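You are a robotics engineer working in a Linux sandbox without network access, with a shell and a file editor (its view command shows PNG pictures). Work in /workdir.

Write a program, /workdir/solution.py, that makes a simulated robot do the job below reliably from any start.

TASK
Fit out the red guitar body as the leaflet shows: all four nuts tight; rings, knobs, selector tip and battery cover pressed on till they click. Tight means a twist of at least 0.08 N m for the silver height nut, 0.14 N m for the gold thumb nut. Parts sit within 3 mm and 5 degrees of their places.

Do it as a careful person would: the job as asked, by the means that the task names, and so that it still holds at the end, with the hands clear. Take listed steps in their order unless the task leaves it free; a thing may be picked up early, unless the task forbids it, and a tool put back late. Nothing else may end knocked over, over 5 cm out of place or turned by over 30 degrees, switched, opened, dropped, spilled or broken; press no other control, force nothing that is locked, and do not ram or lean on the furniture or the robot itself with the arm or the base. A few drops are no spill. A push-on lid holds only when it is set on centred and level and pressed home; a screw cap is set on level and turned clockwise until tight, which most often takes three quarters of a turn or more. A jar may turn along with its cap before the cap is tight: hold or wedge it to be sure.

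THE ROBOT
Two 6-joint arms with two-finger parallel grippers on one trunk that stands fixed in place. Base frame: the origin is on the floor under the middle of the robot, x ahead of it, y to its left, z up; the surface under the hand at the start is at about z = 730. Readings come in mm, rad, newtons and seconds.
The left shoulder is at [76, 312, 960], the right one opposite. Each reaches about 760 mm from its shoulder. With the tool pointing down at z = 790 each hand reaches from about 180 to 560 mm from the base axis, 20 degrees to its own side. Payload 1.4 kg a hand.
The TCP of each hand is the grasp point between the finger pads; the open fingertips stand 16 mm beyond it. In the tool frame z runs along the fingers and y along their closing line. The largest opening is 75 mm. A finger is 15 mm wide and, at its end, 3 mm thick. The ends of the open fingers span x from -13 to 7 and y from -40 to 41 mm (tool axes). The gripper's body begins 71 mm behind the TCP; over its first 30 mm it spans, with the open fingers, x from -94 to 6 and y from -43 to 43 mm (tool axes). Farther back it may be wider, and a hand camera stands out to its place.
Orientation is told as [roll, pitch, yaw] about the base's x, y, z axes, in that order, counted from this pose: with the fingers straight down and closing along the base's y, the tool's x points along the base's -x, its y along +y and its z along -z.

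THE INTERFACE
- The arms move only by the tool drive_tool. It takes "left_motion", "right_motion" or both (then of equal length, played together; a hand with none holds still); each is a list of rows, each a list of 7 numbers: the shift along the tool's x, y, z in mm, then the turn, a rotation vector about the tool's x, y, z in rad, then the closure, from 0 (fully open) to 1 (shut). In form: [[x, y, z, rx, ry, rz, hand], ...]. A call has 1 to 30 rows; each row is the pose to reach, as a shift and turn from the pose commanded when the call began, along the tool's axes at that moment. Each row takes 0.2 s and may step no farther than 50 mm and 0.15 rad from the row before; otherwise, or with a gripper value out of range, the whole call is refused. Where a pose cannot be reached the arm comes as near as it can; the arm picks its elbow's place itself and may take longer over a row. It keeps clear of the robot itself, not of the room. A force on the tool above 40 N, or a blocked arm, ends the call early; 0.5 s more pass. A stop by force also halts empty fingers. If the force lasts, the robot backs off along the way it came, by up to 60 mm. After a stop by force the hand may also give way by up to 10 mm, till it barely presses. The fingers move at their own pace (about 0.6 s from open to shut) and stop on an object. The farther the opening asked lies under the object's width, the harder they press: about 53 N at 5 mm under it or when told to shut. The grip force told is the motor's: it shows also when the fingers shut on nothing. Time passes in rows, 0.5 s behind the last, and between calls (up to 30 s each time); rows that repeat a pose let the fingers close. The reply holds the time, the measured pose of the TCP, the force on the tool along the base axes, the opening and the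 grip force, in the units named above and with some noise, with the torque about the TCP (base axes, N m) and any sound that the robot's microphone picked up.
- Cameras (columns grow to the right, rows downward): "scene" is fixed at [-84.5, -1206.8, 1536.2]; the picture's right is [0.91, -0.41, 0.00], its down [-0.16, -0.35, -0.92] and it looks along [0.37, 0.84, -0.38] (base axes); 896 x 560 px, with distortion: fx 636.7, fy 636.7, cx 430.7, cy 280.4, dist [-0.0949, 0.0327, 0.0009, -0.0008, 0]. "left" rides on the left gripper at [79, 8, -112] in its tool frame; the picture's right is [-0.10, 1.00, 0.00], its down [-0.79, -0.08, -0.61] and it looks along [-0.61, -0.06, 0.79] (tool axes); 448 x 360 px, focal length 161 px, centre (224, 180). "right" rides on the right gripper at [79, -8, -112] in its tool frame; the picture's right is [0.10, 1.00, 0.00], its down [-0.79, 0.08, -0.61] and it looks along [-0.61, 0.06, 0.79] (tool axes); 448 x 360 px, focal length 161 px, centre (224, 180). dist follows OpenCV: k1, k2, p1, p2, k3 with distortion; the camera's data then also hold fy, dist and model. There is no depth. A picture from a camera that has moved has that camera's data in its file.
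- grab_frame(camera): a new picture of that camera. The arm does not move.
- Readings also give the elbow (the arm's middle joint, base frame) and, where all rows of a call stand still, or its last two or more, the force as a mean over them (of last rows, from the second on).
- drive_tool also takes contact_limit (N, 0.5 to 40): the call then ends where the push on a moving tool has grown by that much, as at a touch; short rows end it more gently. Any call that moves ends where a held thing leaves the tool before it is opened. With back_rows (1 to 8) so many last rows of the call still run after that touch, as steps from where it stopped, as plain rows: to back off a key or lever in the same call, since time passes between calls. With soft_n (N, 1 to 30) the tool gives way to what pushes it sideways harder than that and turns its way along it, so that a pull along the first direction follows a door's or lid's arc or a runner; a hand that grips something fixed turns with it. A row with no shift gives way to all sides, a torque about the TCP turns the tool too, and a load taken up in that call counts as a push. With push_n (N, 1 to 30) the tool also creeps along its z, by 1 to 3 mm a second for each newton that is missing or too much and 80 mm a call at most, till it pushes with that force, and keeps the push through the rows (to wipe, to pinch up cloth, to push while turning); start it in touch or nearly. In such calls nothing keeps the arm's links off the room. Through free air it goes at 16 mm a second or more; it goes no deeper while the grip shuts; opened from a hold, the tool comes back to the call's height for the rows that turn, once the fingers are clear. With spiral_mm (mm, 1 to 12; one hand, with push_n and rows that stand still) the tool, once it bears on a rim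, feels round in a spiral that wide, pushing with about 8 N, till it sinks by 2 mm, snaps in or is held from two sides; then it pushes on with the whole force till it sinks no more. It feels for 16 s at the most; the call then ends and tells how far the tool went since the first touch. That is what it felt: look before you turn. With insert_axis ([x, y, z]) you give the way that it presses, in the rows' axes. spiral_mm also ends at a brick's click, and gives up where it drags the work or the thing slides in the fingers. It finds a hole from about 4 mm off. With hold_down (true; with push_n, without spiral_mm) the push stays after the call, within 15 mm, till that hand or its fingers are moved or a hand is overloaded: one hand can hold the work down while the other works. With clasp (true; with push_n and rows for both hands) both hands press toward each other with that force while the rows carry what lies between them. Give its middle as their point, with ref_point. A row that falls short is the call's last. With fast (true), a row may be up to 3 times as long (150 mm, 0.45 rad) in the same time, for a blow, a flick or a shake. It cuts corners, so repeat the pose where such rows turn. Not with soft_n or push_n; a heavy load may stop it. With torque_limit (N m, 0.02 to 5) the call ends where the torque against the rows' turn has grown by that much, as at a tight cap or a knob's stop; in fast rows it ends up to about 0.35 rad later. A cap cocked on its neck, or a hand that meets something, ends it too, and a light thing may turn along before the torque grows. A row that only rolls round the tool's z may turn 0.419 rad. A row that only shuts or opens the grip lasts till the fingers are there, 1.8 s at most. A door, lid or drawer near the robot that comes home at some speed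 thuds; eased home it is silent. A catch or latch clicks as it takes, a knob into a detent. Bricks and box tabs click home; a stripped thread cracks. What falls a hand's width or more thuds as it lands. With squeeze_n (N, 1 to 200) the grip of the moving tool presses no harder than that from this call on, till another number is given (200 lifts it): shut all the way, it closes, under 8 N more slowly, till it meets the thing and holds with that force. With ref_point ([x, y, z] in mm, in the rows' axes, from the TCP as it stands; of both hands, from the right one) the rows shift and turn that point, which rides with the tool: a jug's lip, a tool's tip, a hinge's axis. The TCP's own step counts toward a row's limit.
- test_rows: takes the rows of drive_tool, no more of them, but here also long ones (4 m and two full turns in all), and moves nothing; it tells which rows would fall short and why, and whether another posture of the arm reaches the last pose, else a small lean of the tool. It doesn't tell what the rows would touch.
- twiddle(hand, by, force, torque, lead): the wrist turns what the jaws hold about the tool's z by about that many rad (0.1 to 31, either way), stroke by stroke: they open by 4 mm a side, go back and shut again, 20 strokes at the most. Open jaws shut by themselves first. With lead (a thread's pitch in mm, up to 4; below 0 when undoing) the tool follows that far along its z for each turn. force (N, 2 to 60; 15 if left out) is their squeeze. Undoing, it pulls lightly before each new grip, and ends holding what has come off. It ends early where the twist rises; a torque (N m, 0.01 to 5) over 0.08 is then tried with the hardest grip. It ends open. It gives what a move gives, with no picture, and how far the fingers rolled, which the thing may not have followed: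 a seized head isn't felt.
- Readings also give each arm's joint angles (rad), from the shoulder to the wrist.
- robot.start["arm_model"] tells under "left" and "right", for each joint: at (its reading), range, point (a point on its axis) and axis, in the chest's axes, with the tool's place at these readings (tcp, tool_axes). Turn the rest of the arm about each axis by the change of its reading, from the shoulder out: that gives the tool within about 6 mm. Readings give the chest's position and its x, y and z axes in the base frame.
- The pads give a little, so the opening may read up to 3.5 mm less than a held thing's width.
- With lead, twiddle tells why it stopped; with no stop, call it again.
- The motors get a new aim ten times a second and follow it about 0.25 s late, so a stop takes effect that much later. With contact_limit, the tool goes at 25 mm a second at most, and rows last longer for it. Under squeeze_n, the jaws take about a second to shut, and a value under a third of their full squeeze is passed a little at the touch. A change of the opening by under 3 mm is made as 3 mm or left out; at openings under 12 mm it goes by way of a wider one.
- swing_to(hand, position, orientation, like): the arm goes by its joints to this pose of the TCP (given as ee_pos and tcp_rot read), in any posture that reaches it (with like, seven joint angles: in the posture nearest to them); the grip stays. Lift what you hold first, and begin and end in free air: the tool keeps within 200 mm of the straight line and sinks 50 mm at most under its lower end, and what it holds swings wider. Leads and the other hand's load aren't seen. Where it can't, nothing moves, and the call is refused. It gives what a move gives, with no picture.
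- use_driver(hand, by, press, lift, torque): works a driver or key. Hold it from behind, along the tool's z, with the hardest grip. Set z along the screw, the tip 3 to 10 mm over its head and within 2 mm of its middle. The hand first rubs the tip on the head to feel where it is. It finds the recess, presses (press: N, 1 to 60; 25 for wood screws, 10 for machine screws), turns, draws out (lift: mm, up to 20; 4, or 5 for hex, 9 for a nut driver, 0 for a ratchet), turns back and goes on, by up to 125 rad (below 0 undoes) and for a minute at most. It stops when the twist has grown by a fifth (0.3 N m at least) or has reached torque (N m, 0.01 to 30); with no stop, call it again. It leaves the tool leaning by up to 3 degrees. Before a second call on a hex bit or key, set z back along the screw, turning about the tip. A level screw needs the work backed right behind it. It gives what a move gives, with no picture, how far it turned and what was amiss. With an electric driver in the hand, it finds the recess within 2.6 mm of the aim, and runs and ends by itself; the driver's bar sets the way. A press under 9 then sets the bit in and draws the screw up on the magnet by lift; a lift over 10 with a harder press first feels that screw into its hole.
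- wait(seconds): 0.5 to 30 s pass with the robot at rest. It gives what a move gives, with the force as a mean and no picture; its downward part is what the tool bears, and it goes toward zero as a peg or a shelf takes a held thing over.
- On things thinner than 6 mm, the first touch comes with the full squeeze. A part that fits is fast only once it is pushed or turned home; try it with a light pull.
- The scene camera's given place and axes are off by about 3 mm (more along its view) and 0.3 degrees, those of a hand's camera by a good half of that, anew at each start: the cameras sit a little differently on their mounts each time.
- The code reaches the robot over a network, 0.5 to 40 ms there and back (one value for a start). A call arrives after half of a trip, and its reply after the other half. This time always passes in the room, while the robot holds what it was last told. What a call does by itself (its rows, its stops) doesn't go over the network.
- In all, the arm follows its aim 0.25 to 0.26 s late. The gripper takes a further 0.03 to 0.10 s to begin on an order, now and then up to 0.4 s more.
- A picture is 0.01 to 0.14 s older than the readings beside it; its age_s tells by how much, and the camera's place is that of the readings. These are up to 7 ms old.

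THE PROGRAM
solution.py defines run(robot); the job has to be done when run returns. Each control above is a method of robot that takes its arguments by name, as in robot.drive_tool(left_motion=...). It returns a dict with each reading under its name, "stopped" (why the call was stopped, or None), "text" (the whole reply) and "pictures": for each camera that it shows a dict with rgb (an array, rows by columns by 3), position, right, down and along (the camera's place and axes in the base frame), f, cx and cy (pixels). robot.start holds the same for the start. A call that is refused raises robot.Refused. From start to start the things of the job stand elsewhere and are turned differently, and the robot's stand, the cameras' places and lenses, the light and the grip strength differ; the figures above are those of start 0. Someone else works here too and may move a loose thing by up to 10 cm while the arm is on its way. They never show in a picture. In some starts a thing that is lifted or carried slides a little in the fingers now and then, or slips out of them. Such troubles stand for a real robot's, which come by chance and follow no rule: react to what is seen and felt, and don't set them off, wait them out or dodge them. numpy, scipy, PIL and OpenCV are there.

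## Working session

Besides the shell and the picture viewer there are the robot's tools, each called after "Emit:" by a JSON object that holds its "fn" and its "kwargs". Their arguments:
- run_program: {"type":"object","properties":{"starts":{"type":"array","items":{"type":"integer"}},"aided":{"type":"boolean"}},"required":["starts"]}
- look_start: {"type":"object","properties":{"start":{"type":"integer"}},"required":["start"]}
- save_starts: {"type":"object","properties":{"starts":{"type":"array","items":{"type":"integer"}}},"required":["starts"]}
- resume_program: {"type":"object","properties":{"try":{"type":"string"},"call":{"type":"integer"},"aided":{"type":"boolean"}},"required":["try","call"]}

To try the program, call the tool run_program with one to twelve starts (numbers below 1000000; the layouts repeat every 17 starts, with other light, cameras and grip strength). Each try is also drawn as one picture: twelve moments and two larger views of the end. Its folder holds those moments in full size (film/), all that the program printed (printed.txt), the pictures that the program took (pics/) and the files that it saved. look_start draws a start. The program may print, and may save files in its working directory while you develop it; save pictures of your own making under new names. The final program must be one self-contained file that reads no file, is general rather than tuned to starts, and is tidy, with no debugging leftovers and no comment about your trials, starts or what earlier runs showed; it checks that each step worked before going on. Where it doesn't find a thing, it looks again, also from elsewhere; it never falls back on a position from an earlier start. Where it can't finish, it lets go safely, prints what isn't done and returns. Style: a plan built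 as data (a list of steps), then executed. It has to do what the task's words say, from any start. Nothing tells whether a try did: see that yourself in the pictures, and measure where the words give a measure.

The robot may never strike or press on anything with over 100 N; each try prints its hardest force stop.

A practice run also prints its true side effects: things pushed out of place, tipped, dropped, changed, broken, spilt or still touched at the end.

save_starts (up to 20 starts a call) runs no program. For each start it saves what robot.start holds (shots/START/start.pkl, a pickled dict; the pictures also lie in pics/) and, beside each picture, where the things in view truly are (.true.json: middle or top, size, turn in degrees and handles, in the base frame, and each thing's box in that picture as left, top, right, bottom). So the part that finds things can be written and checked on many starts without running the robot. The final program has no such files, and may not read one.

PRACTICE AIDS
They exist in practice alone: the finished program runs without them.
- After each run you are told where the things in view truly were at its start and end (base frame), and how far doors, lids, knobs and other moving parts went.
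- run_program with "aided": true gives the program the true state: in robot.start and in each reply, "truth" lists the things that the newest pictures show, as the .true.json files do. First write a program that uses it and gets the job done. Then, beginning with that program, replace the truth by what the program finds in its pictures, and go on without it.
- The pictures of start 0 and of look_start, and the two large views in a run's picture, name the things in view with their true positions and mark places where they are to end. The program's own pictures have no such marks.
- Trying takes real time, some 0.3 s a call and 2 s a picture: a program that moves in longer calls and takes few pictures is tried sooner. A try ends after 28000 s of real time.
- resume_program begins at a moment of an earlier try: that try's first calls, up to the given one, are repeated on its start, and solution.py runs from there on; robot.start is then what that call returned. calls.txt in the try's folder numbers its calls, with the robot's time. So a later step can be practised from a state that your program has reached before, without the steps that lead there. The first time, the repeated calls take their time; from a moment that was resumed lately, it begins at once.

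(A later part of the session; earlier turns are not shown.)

```bash
cd /workdir; cat dev/30_fit.py dev/50_body.py dev/55_plan.py
```

```text
# ---------------------------------------------------------------- fitting shapes to pictures


class View:
    """A hand camera's picture, the camera's pose, and the things that hide parts of it."""

    def __init__(self, picture, pose, screens=()):
        self.rgb = np.ascontiguousarray(picture["rgb"])
        self.pixels = self.rgb.astype(np.float32)
        self.f = picture["f"]
        self.centre = np.array([picture["cx"], picture["cy"]]) - 0.5
        self.size = np.array(self.rgb.shape[1::-1])
        self.pose, self.screens, self.tensors = pose, list(screens), {}

    @property
    def eye(self):
        return self.pose[:3, 3]

    def labels(self):
        return recognise(self.rgb)

    def gold(self):
        """How much each spot of the labels has the colour of gold."""
        r, g, b = cv2.resize(self.pixels, None, fx=0.5, fy=0.5, interpolation=cv2.INTER_AREA).transpose(2, 0, 1)
        return np.clip((0.62 - (b + 8) / (g + 1)) / 0.2, 0, 1)

    def slopes(self, blur):
        """The structure tensor of the colours (xx, xy, yy), smoothed over so many pixels."""
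        if blur not in self.tensors:
            dx, dy = (cv2.Sobel(self.pixels, -1, i, 1 - i, scale=0.125) for i in (1, 0))
            tensor = np.dstack([(dx * dx).sum(2), (dx * dy).sum(2), (dy * dy).sum(2)])
            size = np.sqrt(tensor[..., :1] + tensor[..., 2:])
            ridge = (size / (cv2.dilate(size, np.ones((3, 3), np.uint8))[..., None] + 1e-3)) ** 2
            self.tensors[blur] = cv2.GaussianBlur(tensor * (ridge / (size + 12)) ** 2, (0, 0), blur)
        return self.tensors[blur]

    def move(self, change):
        """Correct the camera's pose, and with it that of the hand."""
        self.pose, self.tool = change @ self.pose, change @ self.tool
        self.screens = [(shape, change @ T) for shape, T in self.screens]

    def project(self, points):
        local = (points - self.eye) @ self.pose[:3, :3]
        depth = np.maximum(local[..., 2], 1.0)
        return local[..., :2] / depth[..., None] * self.f + self.centre, depth

    def rays(self, uv):
        xy = (np.asarray(uv, float) - self.centre) / self.f
        return unit(np.concatenate([xy, np.ones_like(xy[..., :1])], -1) @ self.pose[:3, :3].T)

    def shows(self, points, margin=2, screens=(), owners=None):
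        """Which points are in the picture and not behind a screen, other than the shape that they belong to."""
        uv, depth = self.project(points)
        ok = (depth > 20) & (uv > margin).all(1) & (uv < self.size - 1 - margin).all(1)
        for shape, T in [*self.screens, *screens]:
            ask, back = ok & np.not_equal(owners, shape), inv(T)
            if ask.any():
                ok[ask] = ~shape.blocks(apply(back, points[ask]), apply(back, self.eye))
        return ok


def sample(image, uv, how=cv2.INTER_LINEAR):
    uv = uv.astype(np.float32)
    return cv2.remap(image, uv[..., 0], uv[..., 1], how, borderMode=cv2.BORDER_REPLICATE)


def edge_evidence(view, pieces, T, reach, screens=()):
    """Look across each visible model edge for colour steps.

    pieces are (shape, pose in the model's frame). Gives the edge points, the derivative of
    their offset (px) by the model's twist, their weights, and the offsets and strengths
    of the three best steps at each.
    """
    rows, owners = [], []
    for shape, local in pieces:
        pose = T @ local
        e = shape.seen_from(apply(inv(pose), view.eye))
        rows.append(np.c_[apply(pose, e[:, :3]), e[:, 3:6] @ pose[:3, :3].T, e[:, 13:]])
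        owners += [shape] * len(e)
    e = np.vstack(rows)
    e = e[view.shows(e[:, :3], 2, screens, np.array(owners, object))]
    if len(e) < 3:
        return None
    points = e[:, :3]
    uv, depth = view.project(points)
    along = view.project(points + 0.1 * e[:, 3:6])[0] - uv
    weight = e[:, 6] * np.minimum(np.linalg.norm(along, axis=1) * 10, 1.5)
    along = unit(along)
    normal = np.c_[-along[:, 1], along[:, 0]]
    steps = np.arange(-reach - 1.5, reach + 1.6, 0.5)
    line = uv[:, None] + steps[:, None] * normal[:, None]
    profile = sum(sample(view.pixels, line + s * along[:, None], cv2.INTER_CUBIC)
                  for s in (-0.8, 0, 0.8)) / 3
    change = profile[:, 3:] - profile[:, :-3]
    steps = (steps[3:] + steps[:-3]) / 2
    size = np.where(e[:, 7:] > 0, np.maximum(change[..., 0], 0) * 1.5, np.linalg.norm(change, axis=2))
    before, middle, after = size[:, :-2], size[:, 1:-1], size[:, 2:]
    peak = np.where((middle > before) & (middle >= after), middle, 0)
    offset = steps[1:-1] + 0.25 * np.clip((after - before) / (2 * middle - before - after + 1e-3), -1, 1)
    near_best = cv2.dilate(size, np.ones((1, 11), np.uint8))[:, 1:-1]
    strength = peak ** 2 / (peak ** 2 + 18 ** 2) * np.minimum(1.6 * peak / (near_best + 1e-3), 1) ** 2
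    best = np.argsort(-strength * np.exp(-0.5 * (offset / reach) ** 2), 1)[:, :3]
    pull = np.c_[normal * view.f, -((uv - view.centre) * normal).sum(1)] / depth[:, None]
    pull = pull @ view.pose[:3, :3].T
    slope = np.c_[pull, cross(points - T[:3, 3], pull)]
    return points, slope, weight, np.take_along_axis(offset, best, 1), np.take_along_axis(strength, best, 1)


@dataclass
class Fit:
    pose: np.ndarray
    information: np.ndarray  # what the pictures alone tell of the pose
    score: float = 0.0  # the share of the visible edges that were found
    amount: float = 0.0  # how much edge was visible

    @property
    def found(self):
        return self.score * self.amount


def fit(views, pieces, start, cov, reaches=(5, 3, 2), prior=None, screens=()):
    """Move a model from its start pose until its edges lie on those of the pictures."""
    if isinstance(pieces, Shape):
        pieces = [(pieces, np.eye(4))]
    prior = start if prior is None else prior
    stiffness = np.linalg.inv(cov)
    result = Fit(start, np.zeros((6, 6)))
    for reach in reaches:
        found = [edge_evidence(view, pieces, result.pose, reach, screens) for view in views]
        found = [f for f in found if f is not None]
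        if not found:
            break
        _, slope, weight, offset, strength = (np.concatenate(part) for part in zip(*found))
        home, step = twist_to(result.pose, prior), np.zeros(6)
        for sigma in np.geomspace(0.55 * reach, max(0.2 * reach, 0.6), 6):
            match = strength * np.exp(-0.5 * ((offset - (slope @ step)[:, None]) / sigma) ** 2)
            share = match / (match.sum(1, keepdims=True) + 0.1)
            trust = weight / max(sigma, 0.8) ** 2
            information = slope.T @ (slope * (trust * share.sum(1))[:, None])
            wish = slope.T @ (trust * (share * offset).sum(1))
            step = np.linalg.solve(information + stiffness, wish + stiffness @ home)
        match = strength * np.exp(-0.5 * ((offset - (slope @ step)[:, None]) / 0.7) ** 2)
        result = Fit(nudge(result.pose, step), information, weight @ match.max(1) / weight.sum(), weight.sum())
    return result



# ---------------------------------------------------------------- finding the guitar body


def spot_body(view):
    """The pose of the red body's outline in a picture, in the frame of the camera's pose."""
    cell, half = 4.0, 52
    rgb = view.pixels
    red = np.where((rgb[..., 0] > 1.7 * rgb[..., 1:].max(2)) & (rgb[..., 0] > 45), 1, -1).astype(np.float32)
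    xs, ys = np.meshgrid(np.arange(50, 1000, cell), np.arange(-550, 550, cell))
    ground = np.stack([xs, ys, np.full_like(xs, BODY_Z)], -1)
    plan = sample(red, view.project(ground)[0]) * view.shows(ground.reshape(-1, 3)).reshape(xs.shape)
    best = (0, None)
    for yaw in np.arange(72) * np.pi / 36:
        outline = (OUTLINE @ rot(yaw * Z)[:2, :2].T / cell + half).round().astype(np.int32)
        stencil = cv2.polylines(np.zeros((2 * half + 1,) * 2, np.float32), [outline], True, -1, 9)
        match = cv2.matchTemplate(plan.astype(np.float32), cv2.fillPoly(stencil, [outline], 1), cv2.TM_CCORR)
        _, score, _, (i, j) = cv2.minMaxLoc(match)
        if score / np.abs(stencil).sum() > best[0]:
            best = (score / np.abs(stencil).sum(), frame(ground[j + half, i + half], rot(yaw * Z)))
    return best[1] if best[0] > 0.3 else None


def learn_from(hand, view, marks, screens=FIXTURES, on_body=False):
    """Fit the board's marks or the body's to a picture, and let the arm learn from it.

    Gives the marks' pose, or None if they were not made out.
    """
    geometry = hand.geometry
    expected = geometry.marks(on_body)

    def fitted(stride, reaches, n=1):
        cov = geometry.doubt(hand.q, hand.lag, on_body=on_body) + spread([stride, stride, 0], [0, 0, stride / 300])
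        steps = set(stride * np.arange(-n, n + 1))
        shifts = itertools.product(steps, steps, {-stride, 0, stride})
        starts = [frame([x, y, 0], rot(turn / 170 * Z)) @ expected for x, y, turn in shifts]
        return max((fit([view], marks, T, cov, reaches, expected, screens) for T in starts), key=lambda r: r.found)

    result = fitted(0 if geometry.lessons else 12, (8, 6, 4, 3, 2) if geometry.lessons < 10 else (5, 3, 2))
    if geometry.lessons and result.score < 0.5 and result.amount > 60:
        wider = fitted(7, (5, 3, 2), 2)
        say(f"    wider {result.score:.2f} {wider.score:.2f} {wider.pose[:3, 3]}")
        if wider.score > result.score + 0.2:
            result = wider
            geometry.loosen(4, 2)
    note(tag="marks", score=result.score, amount=result.amount, pose=inv(expected) @ result.pose, play=on_body)
    if result.score < 0.5 or result.amount < (20 if geometry.lessons else 90):
        return None
    geometry.learn(hand.q, hand.lag, view.pose, result, on_body)
    change = hand.pose @ inv(view.tool)
    view.move(change)
    return change @ result.pose


def find_body(hand, marks):
    """Look for the body from one place after another, until its pockets are made out."""
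    geometry = hand.geometry
    for x, y, distance in ((510, 0, 330), (510, 0, 260), (500, 150, 330), (500, -150, 330), (400, 0, 380), (620, 0, 380)):
        geometry.reset(frame([0, 0, BODY_Z]))
        goal = hand.reachable_gaze(np.array([x, y, 0.0]), distance, 0.3)
        if goal is None:
            continue
        hand.travel(goal, 4)
        view = hand.look()
        view.move(geometry.body)
        body = spot_body(view)
        if body is not None:
            geometry.reset(body)
            hand.travel(hand.reachable_gaze(np.array([-20.0, 0, 0]), 240, 0.3), 4)
            if learn_from(hand, hand.look(), marks) is not None:
                return
    raise Trouble("the guitar body was not found")


# ---------------------------------------------------------------- planning grasps

PEGS = [(-180, 10), (-145, -120), (2, -97), (88, -114)]
STANDS = [(247, -45, 16, 0), (322, -50, 8, 0)]  # x, y, radius, top
STOPS = [(330, 0), (350, 120), (350, -120), (400, 230), (400, -230), (430, 340), (430, -340)]  # in the base frame
NEAREST = 295.0  # nothing is set down nearer to the robot than this
EASY_REACH = 560.0  # so far from a shoulder, a part can be taken however it is turned
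MOVE_COST = 5.0
LEAST_ROOM = 4.5  # how far each finger has to stand off a part before it closes
GRAZE = 1.5  # how far a grasp may eat into the margins if there is no better one
NUT_ROOM = 6.0  # how far each finger stands off a nut between strokes


class Ground:
    """The height of whatever the hand must keep off, as a map, and the tool poses that have failed."""

    CELL, CORNER, SIZE = 1.5, np.array([-690.0, -480.0]), (920, 560)

    def __init__(self, parts, failed=()):
        self.failed = failed
        self.map = np.full(self.SIZE[::-1], TABLE_Z - BODY_Z, np.float32)
        self.add(BOARD, BOARD_Z - BODY_Z)
        self.add(OUTLINE, 0)
        for body in (body for hollow in HOLLOWS for body in hollow.solids):
            self.add(body.corners[:, :2], body.corners[:, 2].min(), np.minimum)
        self.add_parts(part for part in parts if part.fitted)
        self.bearing = cv2.erode(self.map, np.ones((3, 3), np.uint8))
        self.add_parts(part for part in parts if not part.fitted)
        for body in POSTS.solids:
            self.add(body.corners[:, :2], body.corners[:, 2].max())
        for x, y, r, top in [(x, y, 8, -12) for x, y in PEGS] + STANDS:
            self.add(circle(r, x, y), top)
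        for y in range(LEAFLET_Y - 10, 300, 5):
            self.add(rectangle(2 * LEAFLET_X, 200, 0, y + 100), (y - LEAFLET_Y) * LEAFLET_SLOPE)
        self.maps = np.array([cv2.dilate(self.map, cv2.getStructuringElement(cv2.MORPH_ELLIPSE, (n, n))) + margin
                              for n, margin in ((5, 1.5), (3, 0.8), (13, 4.0), (7, 0.8))])

    def cells(self, xy):
        return np.clip(((xy - self.CORNER) / self.CELL).round(), 0, np.subtract(self.SIZE, 1)).astype(np.int32)

    def add(self, points, top, merge=np.maximum):
        cells = cv2.convexHull(self.cells(points))[:, 0]
        (i, j), (k, m) = cells.min(0), cells.max(0) + 1
        window = self.map[j:m, i:k]
        inside = cv2.fillPoly(np.zeros(window.shape, np.uint8), [cells - [i, j]], 1) > 0
        window[inside] = merge(window[inside], top)

    def add_parts(self, parts):
        for part in parts:
            for body in part.kind.shape.solids:
                points = apply(part.pose, body.corners)
                self.add(points[:, :2], points[:, 2].max())

    def height(self, xy):
        cells = self.cells(xy)
        return self.map[cells[..., 1], cells[..., 0]]

    def floor(self, xy):
        """The height that surely bears a thing at these places."""
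        cells = self.cells(xy)
        return self.bearing[cells[..., 1], cells[..., 0]]

    def clearance(self, geometry, poses, width):
        """How far each pose of a hand that is open so wide stays above everything: with scant and with ample margins."""
        points = hand_at(width, geometry.mount[1, 3]) @ poses[:, :3, :3].transpose(0, 2, 1) + poses[:, None, :3, 3]
        i, j = self.cells(points[..., :2]).transpose(2, 0, 1)
        return np.array([(points[..., 2] - self.maps[HAND_TIP + ample, j, i]).min(1) for ample in (0, 2)])

    def opening(self, geometry, tool, width):
        """The widest useful opening round a part for which there is room."""
        widths = np.minimum(width + 2 * np.linspace(LEAST_ROOM, 9, 4), FULL_OPENING)
        above = np.minimum(self.clearance(geometry, np.array([tool] * len(widths)), widths)[0], 0)
        return widths[np.minimum.accumulate(above) >= above[0] - 0.3].max()

    def ways(self, points, shoulders):
        """For each cell, how far a thing with these points about its middle has to be slid to get to a shoulder."""
        n = int(np.abs(points[:, :2]).max() / self.CELL) + 1
        outline = cv2.convexHull((points[:, :2] / self.CELL + n).round().astype(np.int32))
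        stencil = cv2.fillPoly(np.zeros((2 * n + 1,) * 2, np.uint8), [outline], 1)
        free = cv2.dilate(self.map, cv2.erode(stencil, None)) < points[:, 2].min() + 2
        xy = np.stack(np.meshgrid(*map(np.arange, self.SIZE)), -1) * self.CELL + self.CORNER
        way = np.minimum(np.min([np.linalg.norm(xy - shoulder[:2], axis=2) for shoulder in shoulders], 0), EASY_REACH)
        reached = way < EASY_REACH
        for _ in range(600):
            way += self.CELL * ~reached
            reached |= cv2.dilate((reached & free).view(np.uint8), None) > 0
        return way

    def rests(self, kind, body, ups):
        """Poses with one of these axes up in which a part could be set down on the board, clear of all and near the robot."""
        room = cv2.distanceTransform((self.map == BOARD_Z - BODY_Z).astype(np.uint8), cv2.DIST_L2, 3) * self.CELL
        xy = np.stack(np.meshgrid(*[np.arange(0, n, 4) for n in self.SIZE]), -1).reshape(-1, 2) * self.CELL + self.CORNER
        ahead = apply(body, at_height(xy, 0))[:, :2]
        worth = np.where(ahead[:, 0] > NEAREST, 4 * np.minimum(room[::4, ::4].ravel(), kind.radius + 30), -np.inf)
        for i in {(worth - np.linalg.norm(ahead - anchor, axis=1)).argmax() for anchor in STOPS}:
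            for up in ups:
                for yaw in np.arange(1 if kind.round and up[2] else 8) * np.pi / (8 if up[2] else 4):
                    pose = resting(kind, rot(yaw * Z) @ turn_onto(up, Z), np.r_[xy[i], BOARD_Z - BODY_Z])
                    cells = self.cells(apply(pose, kind.shape.edges[:, :3])[:, :2])
                    if room[cells[:, 1], cells[:, 0]].min() > 6:
                        yield pose


def pose_costs(hand, ground, poses, width, drop=0.0, graze=GRAZE, spare=0.06, room=LEAST_ROOM, cant_limit=0.6):
    """What speaks against each tool pose (inf if it can't be taken), and how much higher it has to stay."""
    shape, T = poses.shape[:-2], poses.reshape(-1, 4, 4)
    width = np.broadcast_to(width, shape).ravel()
    cost, lift = np.full(len(T), np.inf), np.zeros(len(T))
    cant, tilt = np.abs(T[:, 2, 1]), np.arccos(np.clip(-T[:, 2, 2], -1, 1))
    i = np.flatnonzero((cant < cant_limit) & (tilt < 1.25))
    q = np.array([hand.geometry.rough_joints(frame(z * Z) @ T[i]) for z in (0, 30)])
    slack = hand.chain.room(q).min(0)
    i, elbow, slack = i[slack > spare], q[0, slack > spare, 2], slack[slack > spare]
    openings = (width[i], np.minimum(width[i] + 2 * room, FULL_OPENING))
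    scant, ample = np.min([ground.clearance(hand.geometry, T[i], w) for w in openings], 0)
    lift[i] = np.clip(-scant, 0, drop)
    short = np.maximum(-scant - drop, 0)
    total = 0.06 / np.minimum(slack, 0.3) + 1.5 * tilt[i] ** 2 + 6 * cant[i] ** 2 + 0.3 * lift[i] + 1.5 * short
    total += 0.3 / (elbow - 0.3) ** 2  # a straight arm is hard to steer finely
    total += 0.3 / (1 + np.maximum(scant, 0)) + 0.4 * np.clip(-ample - lift[i], 0, 4)
    for F in ground.failed:
        turned = (1 - np.abs(T[i, :3, 1] @ F[:3, 1])) / 0.1 + (1 - T[i, :3, 2] @ F[:3, 2]) / 0.03
        total += 2.5 * np.exp(-((T[i, :3, 3] - F[:3, 3]) ** 2).sum(1) / 20 ** 2 - turned)
    cost[i] = np.where(short <= graze, total, np.inf)
    return cost.reshape(shape), lift.reshape(shape)


def squared(kind, pose):
    """The same pose, but a round part is spun so that its y lies level."""
    if not kind.round or abs(pose[2, 2]) > 0.9999:
        return pose
    y = unit(cross(Z, pose[:3, 2]))
    return frame(pose[:3, 3], np.c_[cross(y, pose[:3, 2]), y, pose[:3, 2]])


def grasp_costs(hands, ground, kind, pose, **limits):
    """The cost of each hand's each grasp of a part at this pose, and the tool's pose for it."""
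    g = kind.grasps
    T = (squared(kind, pose) @ kind.alike)[:, None] @ g.poses
    cost = np.array([pose_costs(hand, ground, T, g.width, **limits)[0] for hand in hands])
    return cost.min(1), T[cost.argmin(1), np.arange(len(g.cost))]


@dataclass
class Move:
    """One pick and place: the hand, the tool's pose at the part, the width of the hold, and where the part goes."""
    hand: "Hand"
    tool: np.ndarray
    width: float
    target: np.ndarray
    final: bool


def plan_move(hands, ground, part, step, goal, taker=None, move_cost=MOVE_COST):
    """The first move of the cheapest way to bring a part to its goal, with stops on the board if need be."""
    kind, g = part.kind, part.kind.grasps
    take, tools = grasp_costs(hands, ground, kind, part.pose)
    take = take + g.cost + [[0 if taker in (None, hand) else 2] for hand in hands]
    leaning = np.arccos(np.clip(np.abs(g.poses[:, 2, 2]) if kind.two_sided else -g.poses[:, 2, 2], -1, 1))
    there = grasp_costs(hands, ground, kind, goal, drop=step.drop, graze=0.2)[0]
    onward = np.where(g.final, 1.5 * there + g.cost + (18 if step.clicks else 9) * leaning ** 2, np.inf)
    ways = [(take + onward + (0 if part.upright else np.inf), None)]
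    stops = []
    if np.isfinite(take.min()) and ways[0][0].min() > move_cost + 3:
        for pose in ground.rests(kind, hands[0].geometry.body, kind.rests):
            cost = grasp_costs(hands, ground, kind, pose)[0]
            aslant = np.min([cost[:, like] + 0.4 * abs(slant) for slant, like in kind.toppled.items()], 0)
            stops.append((pose, cost + g.cost, aslant if pose[2, 2] > 0.9 else cost + 3))
        between = np.full_like(onward, np.inf)
        for _ in range(4 if stops else 0):
            totals = np.array([put + (again + (np.minimum(onward, between) if pose[2, 2] > 0.9 else between)).min()
                               for pose, again, put in stops]) + move_cost
            between = totals.min(0)
            ways.append((take + between, totals.argmin(0)))
    cost, which = min(ways, key=lambda way: way[0].min())
    say(f"    plan {cost.min():.1f} take {take.min():.1f} onward {onward.min():.1f} stops {len(stops)}")
    if not np.isfinite(cost.min()):
        return None
    h, j = np.unravel_index(cost.argmin(), cost.shape)
    return Move(hands[h], tools[h, j], g.width[j], goal if which is None else stops[which[h, j]][0], which is None)


def plan_stroke(hands, ground, nut):
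    """The hand, the tool's first pose and the angle of the best stroke that turns a nut clockwise."""
    g, best = nut.kind.grasps, (np.inf, None)
    tools = (nut.seat @ nut.kind.alike[:ROUND])[::-1, None] @ g.poses
    for hand in hands:
        worst = cost = pose_costs(hand, ground, tools, g.width, graze=0.2, spare=0.08, room=NUT_ROOM)[0]
        for steps in range(1, ROUND // 2 + 1):
            worst = np.maximum(worst, np.roll(cost, -steps, 0))
            total = worst + 1.5 * g.cost + 12 / steps
            if total.min() < best[0]:
                best = (total.min(), (hand, tools[np.unravel_index(total.argmin(), total.shape)], 2 * np.pi * steps / ROUND))
    return best[1]


def top_of(part, side=np.zeros(3)):
    """A point on a part's top face, as near to its middle (shifted to this side) as may be."""
    points, normals = apply(part.pose, part.kind.skin), unit(part.kind.facing) @ part.pose[2, :3]
    points = points[normals > normals.max() - 0.1]
    points = points[part.kind.shape.gap(apply(inv(part.pose), points + 6 * Z)) > 3]
    far = np.linalg.norm((points - part.place - side)[:, :2], axis=1)
    first = points[(far - 0.5 * points[:, 2]).argmin()]
    return points[np.linalg.norm(points - first, axis=1) < 6].mean(0)


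def plan_touch(hands, ground, point, shift=np.zeros(3)):
    """The cost, the hand and the tool's pose with which shut fingers best touch a point and follow it by a shift."""
    best, tips = (np.inf, None, None), np.array([[-7.5, 0, 16], [0, 0, 16], [7, 0, 16]])
    way = np.array([frame(shift * share + Z) for share in np.linspace(0, 1, 5 if shift.any() else 1)])

    def costs(hand, tools, graze):
        return pose_costs(hand, ground, way[:, None] @ tools, 0.0, graze=graze, spare=0.01, room=0, cant_limit=0.9)[0].max(0)

    for hand in hands:
        tools = frame(R=DOWN)[None]
        for size, n in ((2.0, 3000), (0.25, 400), (0.1, 300), (0.04, 200)):
            tools = tools[np.arange(n) % len(tools)]
            R = Rotation.from_rotvec(RANDOM.normal(size=(n, 3)) * size * (np.arange(n) >= 10)[:, None]).as_matrix() @ tools[:, :3, :3]
            tip = tips[(R[:, 2] @ tips.T + [0.5, 0, 0.5]).argmin(1)]
            tools[:, :3, :3], tools[:, :3, 3] = R, point - (R @ tip[..., None])[..., 0]
            tools = tools[np.argsort(costs(hand, tools, 40))[:10]]
        cost = costs(hand, tools, 2 * GRAZE)
        best = min(best, (cost.min(), hand, tools[cost.argmin()]), key=lambda entry: entry[0])
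    return best


def plan_slide(hands, ground, part):
    """The shift, the hand and the tool's pose with which to slide a part that can't be taken where it lies; or None."""
    skin, heights = apply(part.pose, part.kind.skin), cv2.erode(ground.map, np.ones((3, 3), np.uint8))
    way_left, options, best = ground.ways(skin - part.place * [1, 1, 0], [hand.shoulder for hand in hands]), [], (np.inf, None)
    for length, heading in itertools.product((6, 11, 20, 40, 70, 150), np.arange(12) * np.pi / 6):
        shift = length * rot(heading * Z) @ X
        swept, end = skin + np.linspace(0, 1, 12)[1:, None, None] * shift, part.place + shift
        brink = min((end[:2] - TABLE.min(0)).min(), (TABLE.max(0) - end[:2]).min())
        if brink > 12 and (heights[tuple(ground.cells(swept[..., :2]).T[::-1])].T < swept[..., 2] + 2).all():
            take = (grasp_costs(hands, ground, part.kind, frame(shift) @ part.pose)[0] + part.kind.grasps.cost).min()
            options.append((min(take, 10 + way_left[tuple(ground.cells(end[:2])[::-1])] / 15) + length / 60 + 40 / brink, shift))
    for cost, shift in sorted(options, key=lambda option: option[0]):
        for side in (0 * X, part.kind.radius * unit(shift)):
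            if cost < best[0]:
                effort, hand, tool = plan_touch(hands, ground, top_of(part, side), shift)
                best = min(best, (cost + effort + 2 * side.any(), (shift, hand, tool)), key=lambda entry: entry[0])
    return best[1]
```

```bash
cd /workdir; cat dev/60_see.py dev/80_job.py
```

```text
# ---------------------------------------------------------------- recognising and locating the parts

NET_WIDTHS = (20, 32, 40, 40)
NET_DOWN, NET_UP = (1, 2, 2, 1), (0, 1, 1)  # the residual layers at each level


def recognise(rgb):
    """Label a picture at half its size with a small U-shaped convolutional net.

    The channels are the chance of each kind of part, that of any part, and how far up
    its own axis (0 to 1) the part's visible surface is.
    """
    stream = io.BytesIO(zlib.decompress(base64.b85decode("".join(NET_WEIGHTS.split()))))

    def layer(x, n, size=1):
        scale, bias = np.frombuffer(stream.read(4 * n), "<f2").reshape(2, n).astype(np.float32)
        weights = np.frombuffer(stream.read(size * size * x.shape[2] * n), np.int8).reshape(size, size, -1, n) * scale
        padded = np.pad(x, [(size // 2,) * 2] * 2 + [(0, 0)])
        return bias + sum(padded[i:i + len(x), j:j + x.shape[1]] @ weights[i, j] for i, j in np.ndindex(size, size))

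    def residual(x, times):
        for _ in range(times):
            x = x + np.maximum(layer(x, x.shape[2], 3), 0)
        return x

    x = np.sqrt(np.pad(rgb, [(0, -n % 16) for n in rgb.shape[:2]] + [(0, 0)], "edge") / np.float32(255)) * 4 - 2.4
    levels = []
    for n, times in zip(NET_WIDTHS, NET_DOWN):
        x = np.concatenate([x[i::2, j::2] for i, j in np.ndindex(2, 2)], 2)
        x = residual(np.maximum(layer(x, n, 1 if levels else 3), 0), times)
        levels.append(x)
    for skip, times in zip(levels[-2::-1], NET_UP):
        x = residual(skip + layer(x, skip.shape[2]).repeat(2, 0).repeat(2, 1), times)
    x = layer(x, len(KINDS) + 2)[:rgb.shape[0] // 2, :rgb.shape[1] // 2]
    odds = np.exp(x[..., :-1] - x[..., :-1].max(2, keepdims=True))
    chance = odds[..., 1:] / odds.sum(2, keepdims=True)
    return np.dstack([chance, chance.sum(2), x[..., -1]])


class Chart:
    """How strongly each kind of part has been seen on each spot of the bench; near and new pictures count most."""

    CELL = 4.0

    def __init__(self, ground, body):
        axes = [np.arange(a, a + n * ground.CELL, self.CELL) for a, n in zip(ground.CORNER, ground.SIZE)]
        self.xy = np.stack(np.meshgrid(*axes), -1)
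        self.height = ground.height(self.xy)
        on_table = ((self.xy > TABLE.min(0)) & (self.xy < TABLE.max(0))).all(2)
        self.bench = on_table & (self.height < 1) & (self.xy @ body[0, :2] + body[0, 3] > TRUNK_CORNER[0] + 50)
        self.seen = np.zeros((*self.height.shape, len(KINDS)), np.float32)
        self.weight = np.zeros(self.height.shape, np.float32)

    def add(self, view, screens):
        points = np.dstack([self.xy, self.height + 7])
        distance = np.linalg.norm(points - view.eye, axis=2)
        ok = self.bench & (distance < np.minimum(480, 2.8 * (view.eye[2] - self.height)))
        ok[ok] = view.shows(points[ok], 4, screens)
        weight = (200 / distance[ok]) ** 4
        self.weight[ok] = np.minimum(self.weight[ok], 0.6) + weight
        i, j = np.clip(view.project(points[ok])[0] / 2, 0, view.size / 2 - 1).astype(int).T
        self.seen[ok] += (weight / self.weight[ok])[:, None] * (view.labels[j, i, :len(KINDS)] - self.seen[ok])

    def forget(self, kind, place, radius):
        near = np.linalg.norm(self.xy - place[:2], axis=2) < radius
        self.seen[near, KINDS.index(kind)], self.weight[near] = 0, np.minimum(self.weight[near], 0.1)

    def expect(self, part):
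        """Enter a part that has just been set down."""
        near = np.linalg.norm(self.xy - part.place[:2], axis=2) < np.sqrt(part.kind.area / np.pi)
        self.seen[near], self.weight[near] = np.eye(len(KINDS))[KINDS.index(part.kind)], 0.6

    def spots(self, kind, taken, n):
        """The n likeliest places of this kind, away from those that are taken."""
        sigma = 0.5 * kind.radius + 3
        mass = cv2.GaussianBlur(self.seen[..., KINDS.index(kind)], (0, 0), sigma / self.CELL)
        mass *= 2 * np.pi * (sigma ** 2 + 0.25 * kind.radius ** 2) / kind.area
        found = []
        for i in range(len(taken) + n):
            peak = np.unravel_index(mass.argmax(), mass.shape)
            spot = taken[i][:2] if i < len(taken) else self.xy[peak]
            if i >= len(taken) and mass[peak] > 0.1:
                found.append(np.r_[spot, self.height[peak]])
            mass[np.linalg.norm(self.xy - spot, axis=2) < kind.radius + 14] = 0
        return found


class Likeness:
    """How well a part at given poses matches some pictures: their labels (up to 1) and their edges (as much again)."""

    def __init__(self, kind, views, place):
        self.kind, self.looks = kind, []
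        z = kind.skin[:, 2]
        self.level = (z - kind.bottom) / (kind.top - kind.bottom) if kind.gold is None else z > kind.gold
        for view in views:
            labels = view.labels
            own, other = labels[..., KINDS.index(kind)], labels[..., -2] - labels[..., KINDS.index(kind)]
            uv = np.stack(np.meshgrid(*[np.arange(0.5, n, 2) for n in view.size]), -1)
            middle, depth = view.project(place)
            near = np.linalg.norm(uv - middle, axis=2) < (1.5 * kind.radius + 30) * view.f / depth
            rays, clear = view.rays(uv[near]), np.zeros(own.shape, np.float32)
            beyond = view.eye + rays * ((place[2] + 1 - view.eye[2]) / np.minimum(rays[:, 2], -0.05))[:, None]
            clear[near] = view.shows(beyond, 0, FIXTURES[:1], kind.shape)
            gain = 2 * own + other - 1
            cue = (own * (not kind.two_sided), labels[..., -1]) if kind.gold is None else ((own + other) * clear, view.gold)
            labels = np.dstack([np.where(clear > 0, gain, 0.6 * np.maximum(gain, 0)), *cue, clear])
            self.looks.append((view, labels, np.linalg.norm(view.eye - place) ** -2))

    def __call__(self, R, p, blur=None):
        total = sum(weight * (self.filling(view, labels, R, p) + (self.edges(view, labels, R, p, blur) if blur else 0))
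                    for view, labels, weight in self.looks)
        return total / sum(weight for _, _, weight in self.looks)

    def of(self, pose):
        return self(pose[None, :3, :3], pose[None, :3, 3], 0.5)[0]

    def filling(self, view, labels, R, p):
        kind = self.kind
        points = kind.skin @ R.transpose(0, 2, 1) + p[:, None]
        area = np.maximum((unit(view.eye - p)[:, None] @ R)[:, 0] @ kind.facing.T, 0) / kind.area
        uv = view.project(points)[0]
        gain, trust, level, _ = sample(labels, uv / 2 - 0.25).transpose(2, 0, 1)
        area *= in_sight(view, points, uv)
        return (area * (gain - 1.2 * trust * np.abs(level - self.level))).sum(1)

    def edges(self, view, labels, R, p, blur):
        eye = ((view.eye - p)[:, None] @ R)[:, 0]
        e = self.kind.shape.edges
        seen = self.kind.edge_sights[(unit(eye) @ SIGHTS.T).argmax(1)]
        sight = unit(eye[:, None] - e[:, :3])
        f1, f2 = (sight * e[:, 6:9]).sum(-1), (sight * e[:, 9:12]).sum(-1)
        seen = seen & np.where(e[:, 12] > 0, f1 * f2 < 0, np.maximum(f1, f2) > 0.12)
        i, j = np.nonzero(seen)
        points = (R[i] @ e[j, :3, None])[..., 0] + p[i]
        uv = view.project(points)[0]
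        along = view.project(points + 0.1 * (R[i] @ e[j, 3:6, None])[..., 0])[0] - uv
        weight = e[j, 13] * np.linalg.norm(along, axis=1) * in_sight(view, points, uv)
        weight *= sample_list(labels, uv / 2 - 0.25)[:, 3]
        xx, xy, yy = sample_list(view.slopes(blur), uv).T
        dx, dy = unit(along).T
        step = np.maximum(xx * dy * dy - 2 * xy * dx * dy + yy * dx * dx - 0.5 * (xx * dx * dx + 2 * xy * dx * dy + yy * dy * dy), 0)
        found = np.sqrt(step)
        usual = self.kind.edge_length * view.f / np.linalg.norm(view.eye - p, axis=1) * 0.1
        return 2 * np.bincount(i, weight * (found - 0.3), len(R)) / usual


def sample_list(image, uv):
    padded = np.pad(uv, [(0, -len(uv) % 256), (0, 0)])
    return sample(image, padded.reshape(-1, 256, 2)).reshape(len(padded), -1)[:len(uv)] if len(uv) else np.zeros((0, image.shape[2]))


def in_sight(view, points, uv):
    """Which of these points lie in the picture and not behind the board's edge."""
    share = np.clip((BOARD_Z - BODY_Z - points[..., 2:]) / (view.eye[2] - points[..., 2:]), 0, 1)
    crossing = points[..., :2] + share * (view.eye[:2] - points[..., :2])
    behind = (share[..., 0] > 0.005) & ((crossing > BOARD.min(0)) & (crossing < BOARD.max(0))).all(-1)
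    return ((uv > 0) & (uv < view.size)).all(-1) & ~behind


def evolve(value, R, p, shift, turn, blurs, size=60, along=False):
    """A random search for the pose of the highest value, from these poses, in ever smaller steps.

    shift and turn are the first steps' sizes along each axis, or their directions if along is set.
    """
    for i, blur in enumerate(blurs):
        best = np.argsort(-value(R, p, blur))[np.arange(size) % 5]
        step = RANDOM.normal(size=(size, 6)) * 0.72 ** i * (np.arange(size) >= 5)[:, None]
        step = step[:, [0, 0, 0, 3, 3, 3]] if along else step
        R, p = Rotation.from_rotvec(step[:, 3:] * turn).as_matrix() @ R[best], p[best] + step[:, :3] * shift
    values = value(R, p, blurs[-1])
    return frame(p[values.argmax()], R[values.argmax()])


def locate(kind, views, ground, spot, leaning=True):
    """The pose of a part near a spot that the pictures show best: flat, or leaning on something."""
    likeness = Likeness(kind, views, spot)
    feet = np.vstack([kind.corners, kind.skin[::3]])

    def gaps(R, p):
        points = feet @ R.transpose(0, 2, 1) + p[:, None]
        return points[..., 2] - ground.floor(points[..., :2])

    def standing(R, p, blur):
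        p[:, 2] -= gaps(R, p).min(1)
        return likeness(R, p, blur)

    def free(R, p, blur):
        gap = gaps(R, p)
        return likeness(R, p, blur) - 0.04 * np.maximum(gap.min(1), 0) + 0.4 * np.minimum(gap + 0.5, 0).mean(1)

    def rated(pose, unlikely=0.0):
        R, p = pose[None, :3, :3], pose[None, :3, 3]
        gap = gaps(R, p)[0]
        borne = apply(pose, feet[gap < max(gap.min(), 0) + 1.5])[:, :2].astype(np.float32)
        tipping = -cv2.pointPolygonTest(cv2.convexHull(borne), pose[:2, 3].tolist(), True)
        return free(R, p, 0.5)[0] - np.clip(0.03 * (tipping - 1), 0, 0.25) - unlikely, pose

    found = []
    for up in (up for up in kind.lies if up[2] >= 0 or not kind.plain):
        for quarter in range(1 if kind.round and abs(up[2]) == 1 else 4 if kind.round or kind is BATTERY else 2):
            R = np.array([rot(yaw * Z) @ turn_onto(up, Z) for yaw in (quarter + np.arange(200) / 200) * np.pi / 2])
            p = spot + RANDOM.normal(size=(len(R), 3)) * (5 + 0.1 * kind.radius)
            found.append(rated(evolve(standing, R, p, 3.0, 0.25 * Z, (None, None, None, 1.2, 1.2, 0.5, 0.5, 0.5))))
    flat = sorted(found, key=lambda entry: -entry[0])
    for (_, pose), toward in itertools.product(flat[:2 * leaning], (X, Y, -X, -Y)):
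        slant = RANDOM.uniform(0.3, 1.0, (300, 1)) ** (1 + kind.radius / 25)
        R = Rotation.from_rotvec(slant * (toward + RANDOM.normal(size=(300, 3)) * 0.3)).as_matrix() @ pose[:3, :3]
        pose = evolve(free, R, pose[:3, 3] + RANDOM.normal(size=(300, 3)) * 3, 2.0, 3.5 / kind.radius, (None, None, 1.2, 1.2, 1.2))
        pose = fit(views, kind.shape, pose, spread([2, 2, 1.2], 0.15), (3, 2, 2)).pose
        if min(angle(pose[:3, :3] @ up, Z) for up in kind.lies) * kind.radius > 2.5:
            found.append(rated(pose, 0.06))
    return max(found, key=lambda entry: entry[0])[1]


# ---------------------------------------------------------------- the job


@dataclass(eq=False)
class Step:
    """One part of the leaflet, and how it goes on."""
    number: int  # of the leaflet's picture
    kind: Kind
    seat: tuple  # the part's middle when it is home
    entry: float  # how far over its seat, or its first thread, it meets the rim
    drop: float = 0.0  # how far over its seat it may be let go
    thread: float = 0.0  # how far it is screwed down
    twist: float = 0.0  # and with how many N m at least
    clicks: float = 0.0  # the most force (N) with which it is pressed till it clicks
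    on: Kind = None  # the fitted part that it goes onto and is lined up with
    covers: str = None  # the pocket that it hides

    def goal(self, base=None):
        """Where the part goes in; on a base, it follows that one's play."""
        pose = frame(np.add(self.seat, self.thread * Z))
        return pose if base is None else base.pose @ inv(base.seat) @ pose


PLAN = [
    Step(2, HEIGHT_NUT, (BRIDGE_X, BRIDGE_Y, 6), 14.5, drop=2, thread=5, twist=0.08),
    Step(2, HEIGHT_NUT, (BRIDGE_X, -BRIDGE_Y, 6), 14.5, drop=2, thread=5, twist=0.08),
    Step(2, TAILPIECE, (TAIL_X, 0, 9), 22.5, drop=6),
    Step(3, BRIDGE, (BRIDGE_X, 0, 15), 11.5, drop=4),
    Step(3, THUMB_NUT, (TAIL_X, TAIL_Y, 22), 3.2, thread=6, twist=0.14),
    Step(3, THUMB_NUT, (TAIL_X, -TAIL_Y, 22), 3.2, thread=6, twist=0.14),
    Step(4, SILVER_PICKUP, (PICKUP_X[0], 0, -1), 14, drop=6, covers="silver pickup"),
    Step(4, BLACK_PICKUP, (PICKUP_X[1], 0, -1), 14, drop=6, covers="black pickup"),
    Step(5, RING, (PICKUP_X[0], 0, 4), 11.6, clicks=32, on=SILVER_PICKUP),
    Step(5, RING, (PICKUP_X[1], 0, 4), 11.6, clicks=32, on=BLACK_PICKUP),
    Step(6, BATTERY, (*BATTERY_AT, -14), 22.5, drop=16),
    Step(6, SELECTOR, (*SELECTOR_AT, 5), 16, drop=5, covers="selector"),
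    Step(6, PLATE, (*PLATE_AT, 2), 14.5, drop=5, covers="plate"),
    Step(7, COVER, (BATTERY_AT[0] + 0.3, BATTERY_AT[1] + 0.7, 5), 4, clicks=26, covers="battery"),
    Step(7, TIP, (*SELECTOR_AT, 23.5), 11.5, clicks=26, on=SELECTOR),
    Step(7, KNOB, (PLATE_AT[0] + SHAFT_X, PLATE_AT[1], 15), 12, clicks=32, on=PLATE),
    Step(7, KNOB, (PLATE_AT[0] - SHAFT_X, PLATE_AT[1], 15), 12, clicks=32, on=PLATE),
]
TRIES = 5


def do_step(bench, step):
    """Carry one step out, with new tries after troubles."""
    part = None
    for tries_left in reversed(range(TRIES)):
        try:
            if part not in bench.parts or not part.fitted:
                part = bench.place(step)
            bench.make_sure(part, step)
            if step.thread:
                bench.tighten(part, step)
            bench.loosen(0.5, 1.0)
            return
        except Trouble as trouble:
            say(f"  TROUBLE {trouble} | {last_stop()}")
            with contextlib.suppress(Trouble):
                bench.recover()
            if not tries_left:
                raise Trouble(f"at step {step.number} of the leaflet, {trouble}") from trouble


def run(robot):
    bench, left = Bench(robot), list(PLAN)
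    try:
        bench.start_up()
        say(known_parts(bench))
        while left:
            do_step(bench, left[0])
            del left[0]
    except Trouble as trouble:
        print(f"Stopped: {trouble}.")
    for hand in sorted(bench.hands, key=lambda hand: hand is not bench.busy):
        with contextlib.suppress(Trouble):
            hand.travel(PARKED)
    print("Not done: " + ", ".join(step.kind.name for step in left) if left else "The guitar is fitted out.")
```

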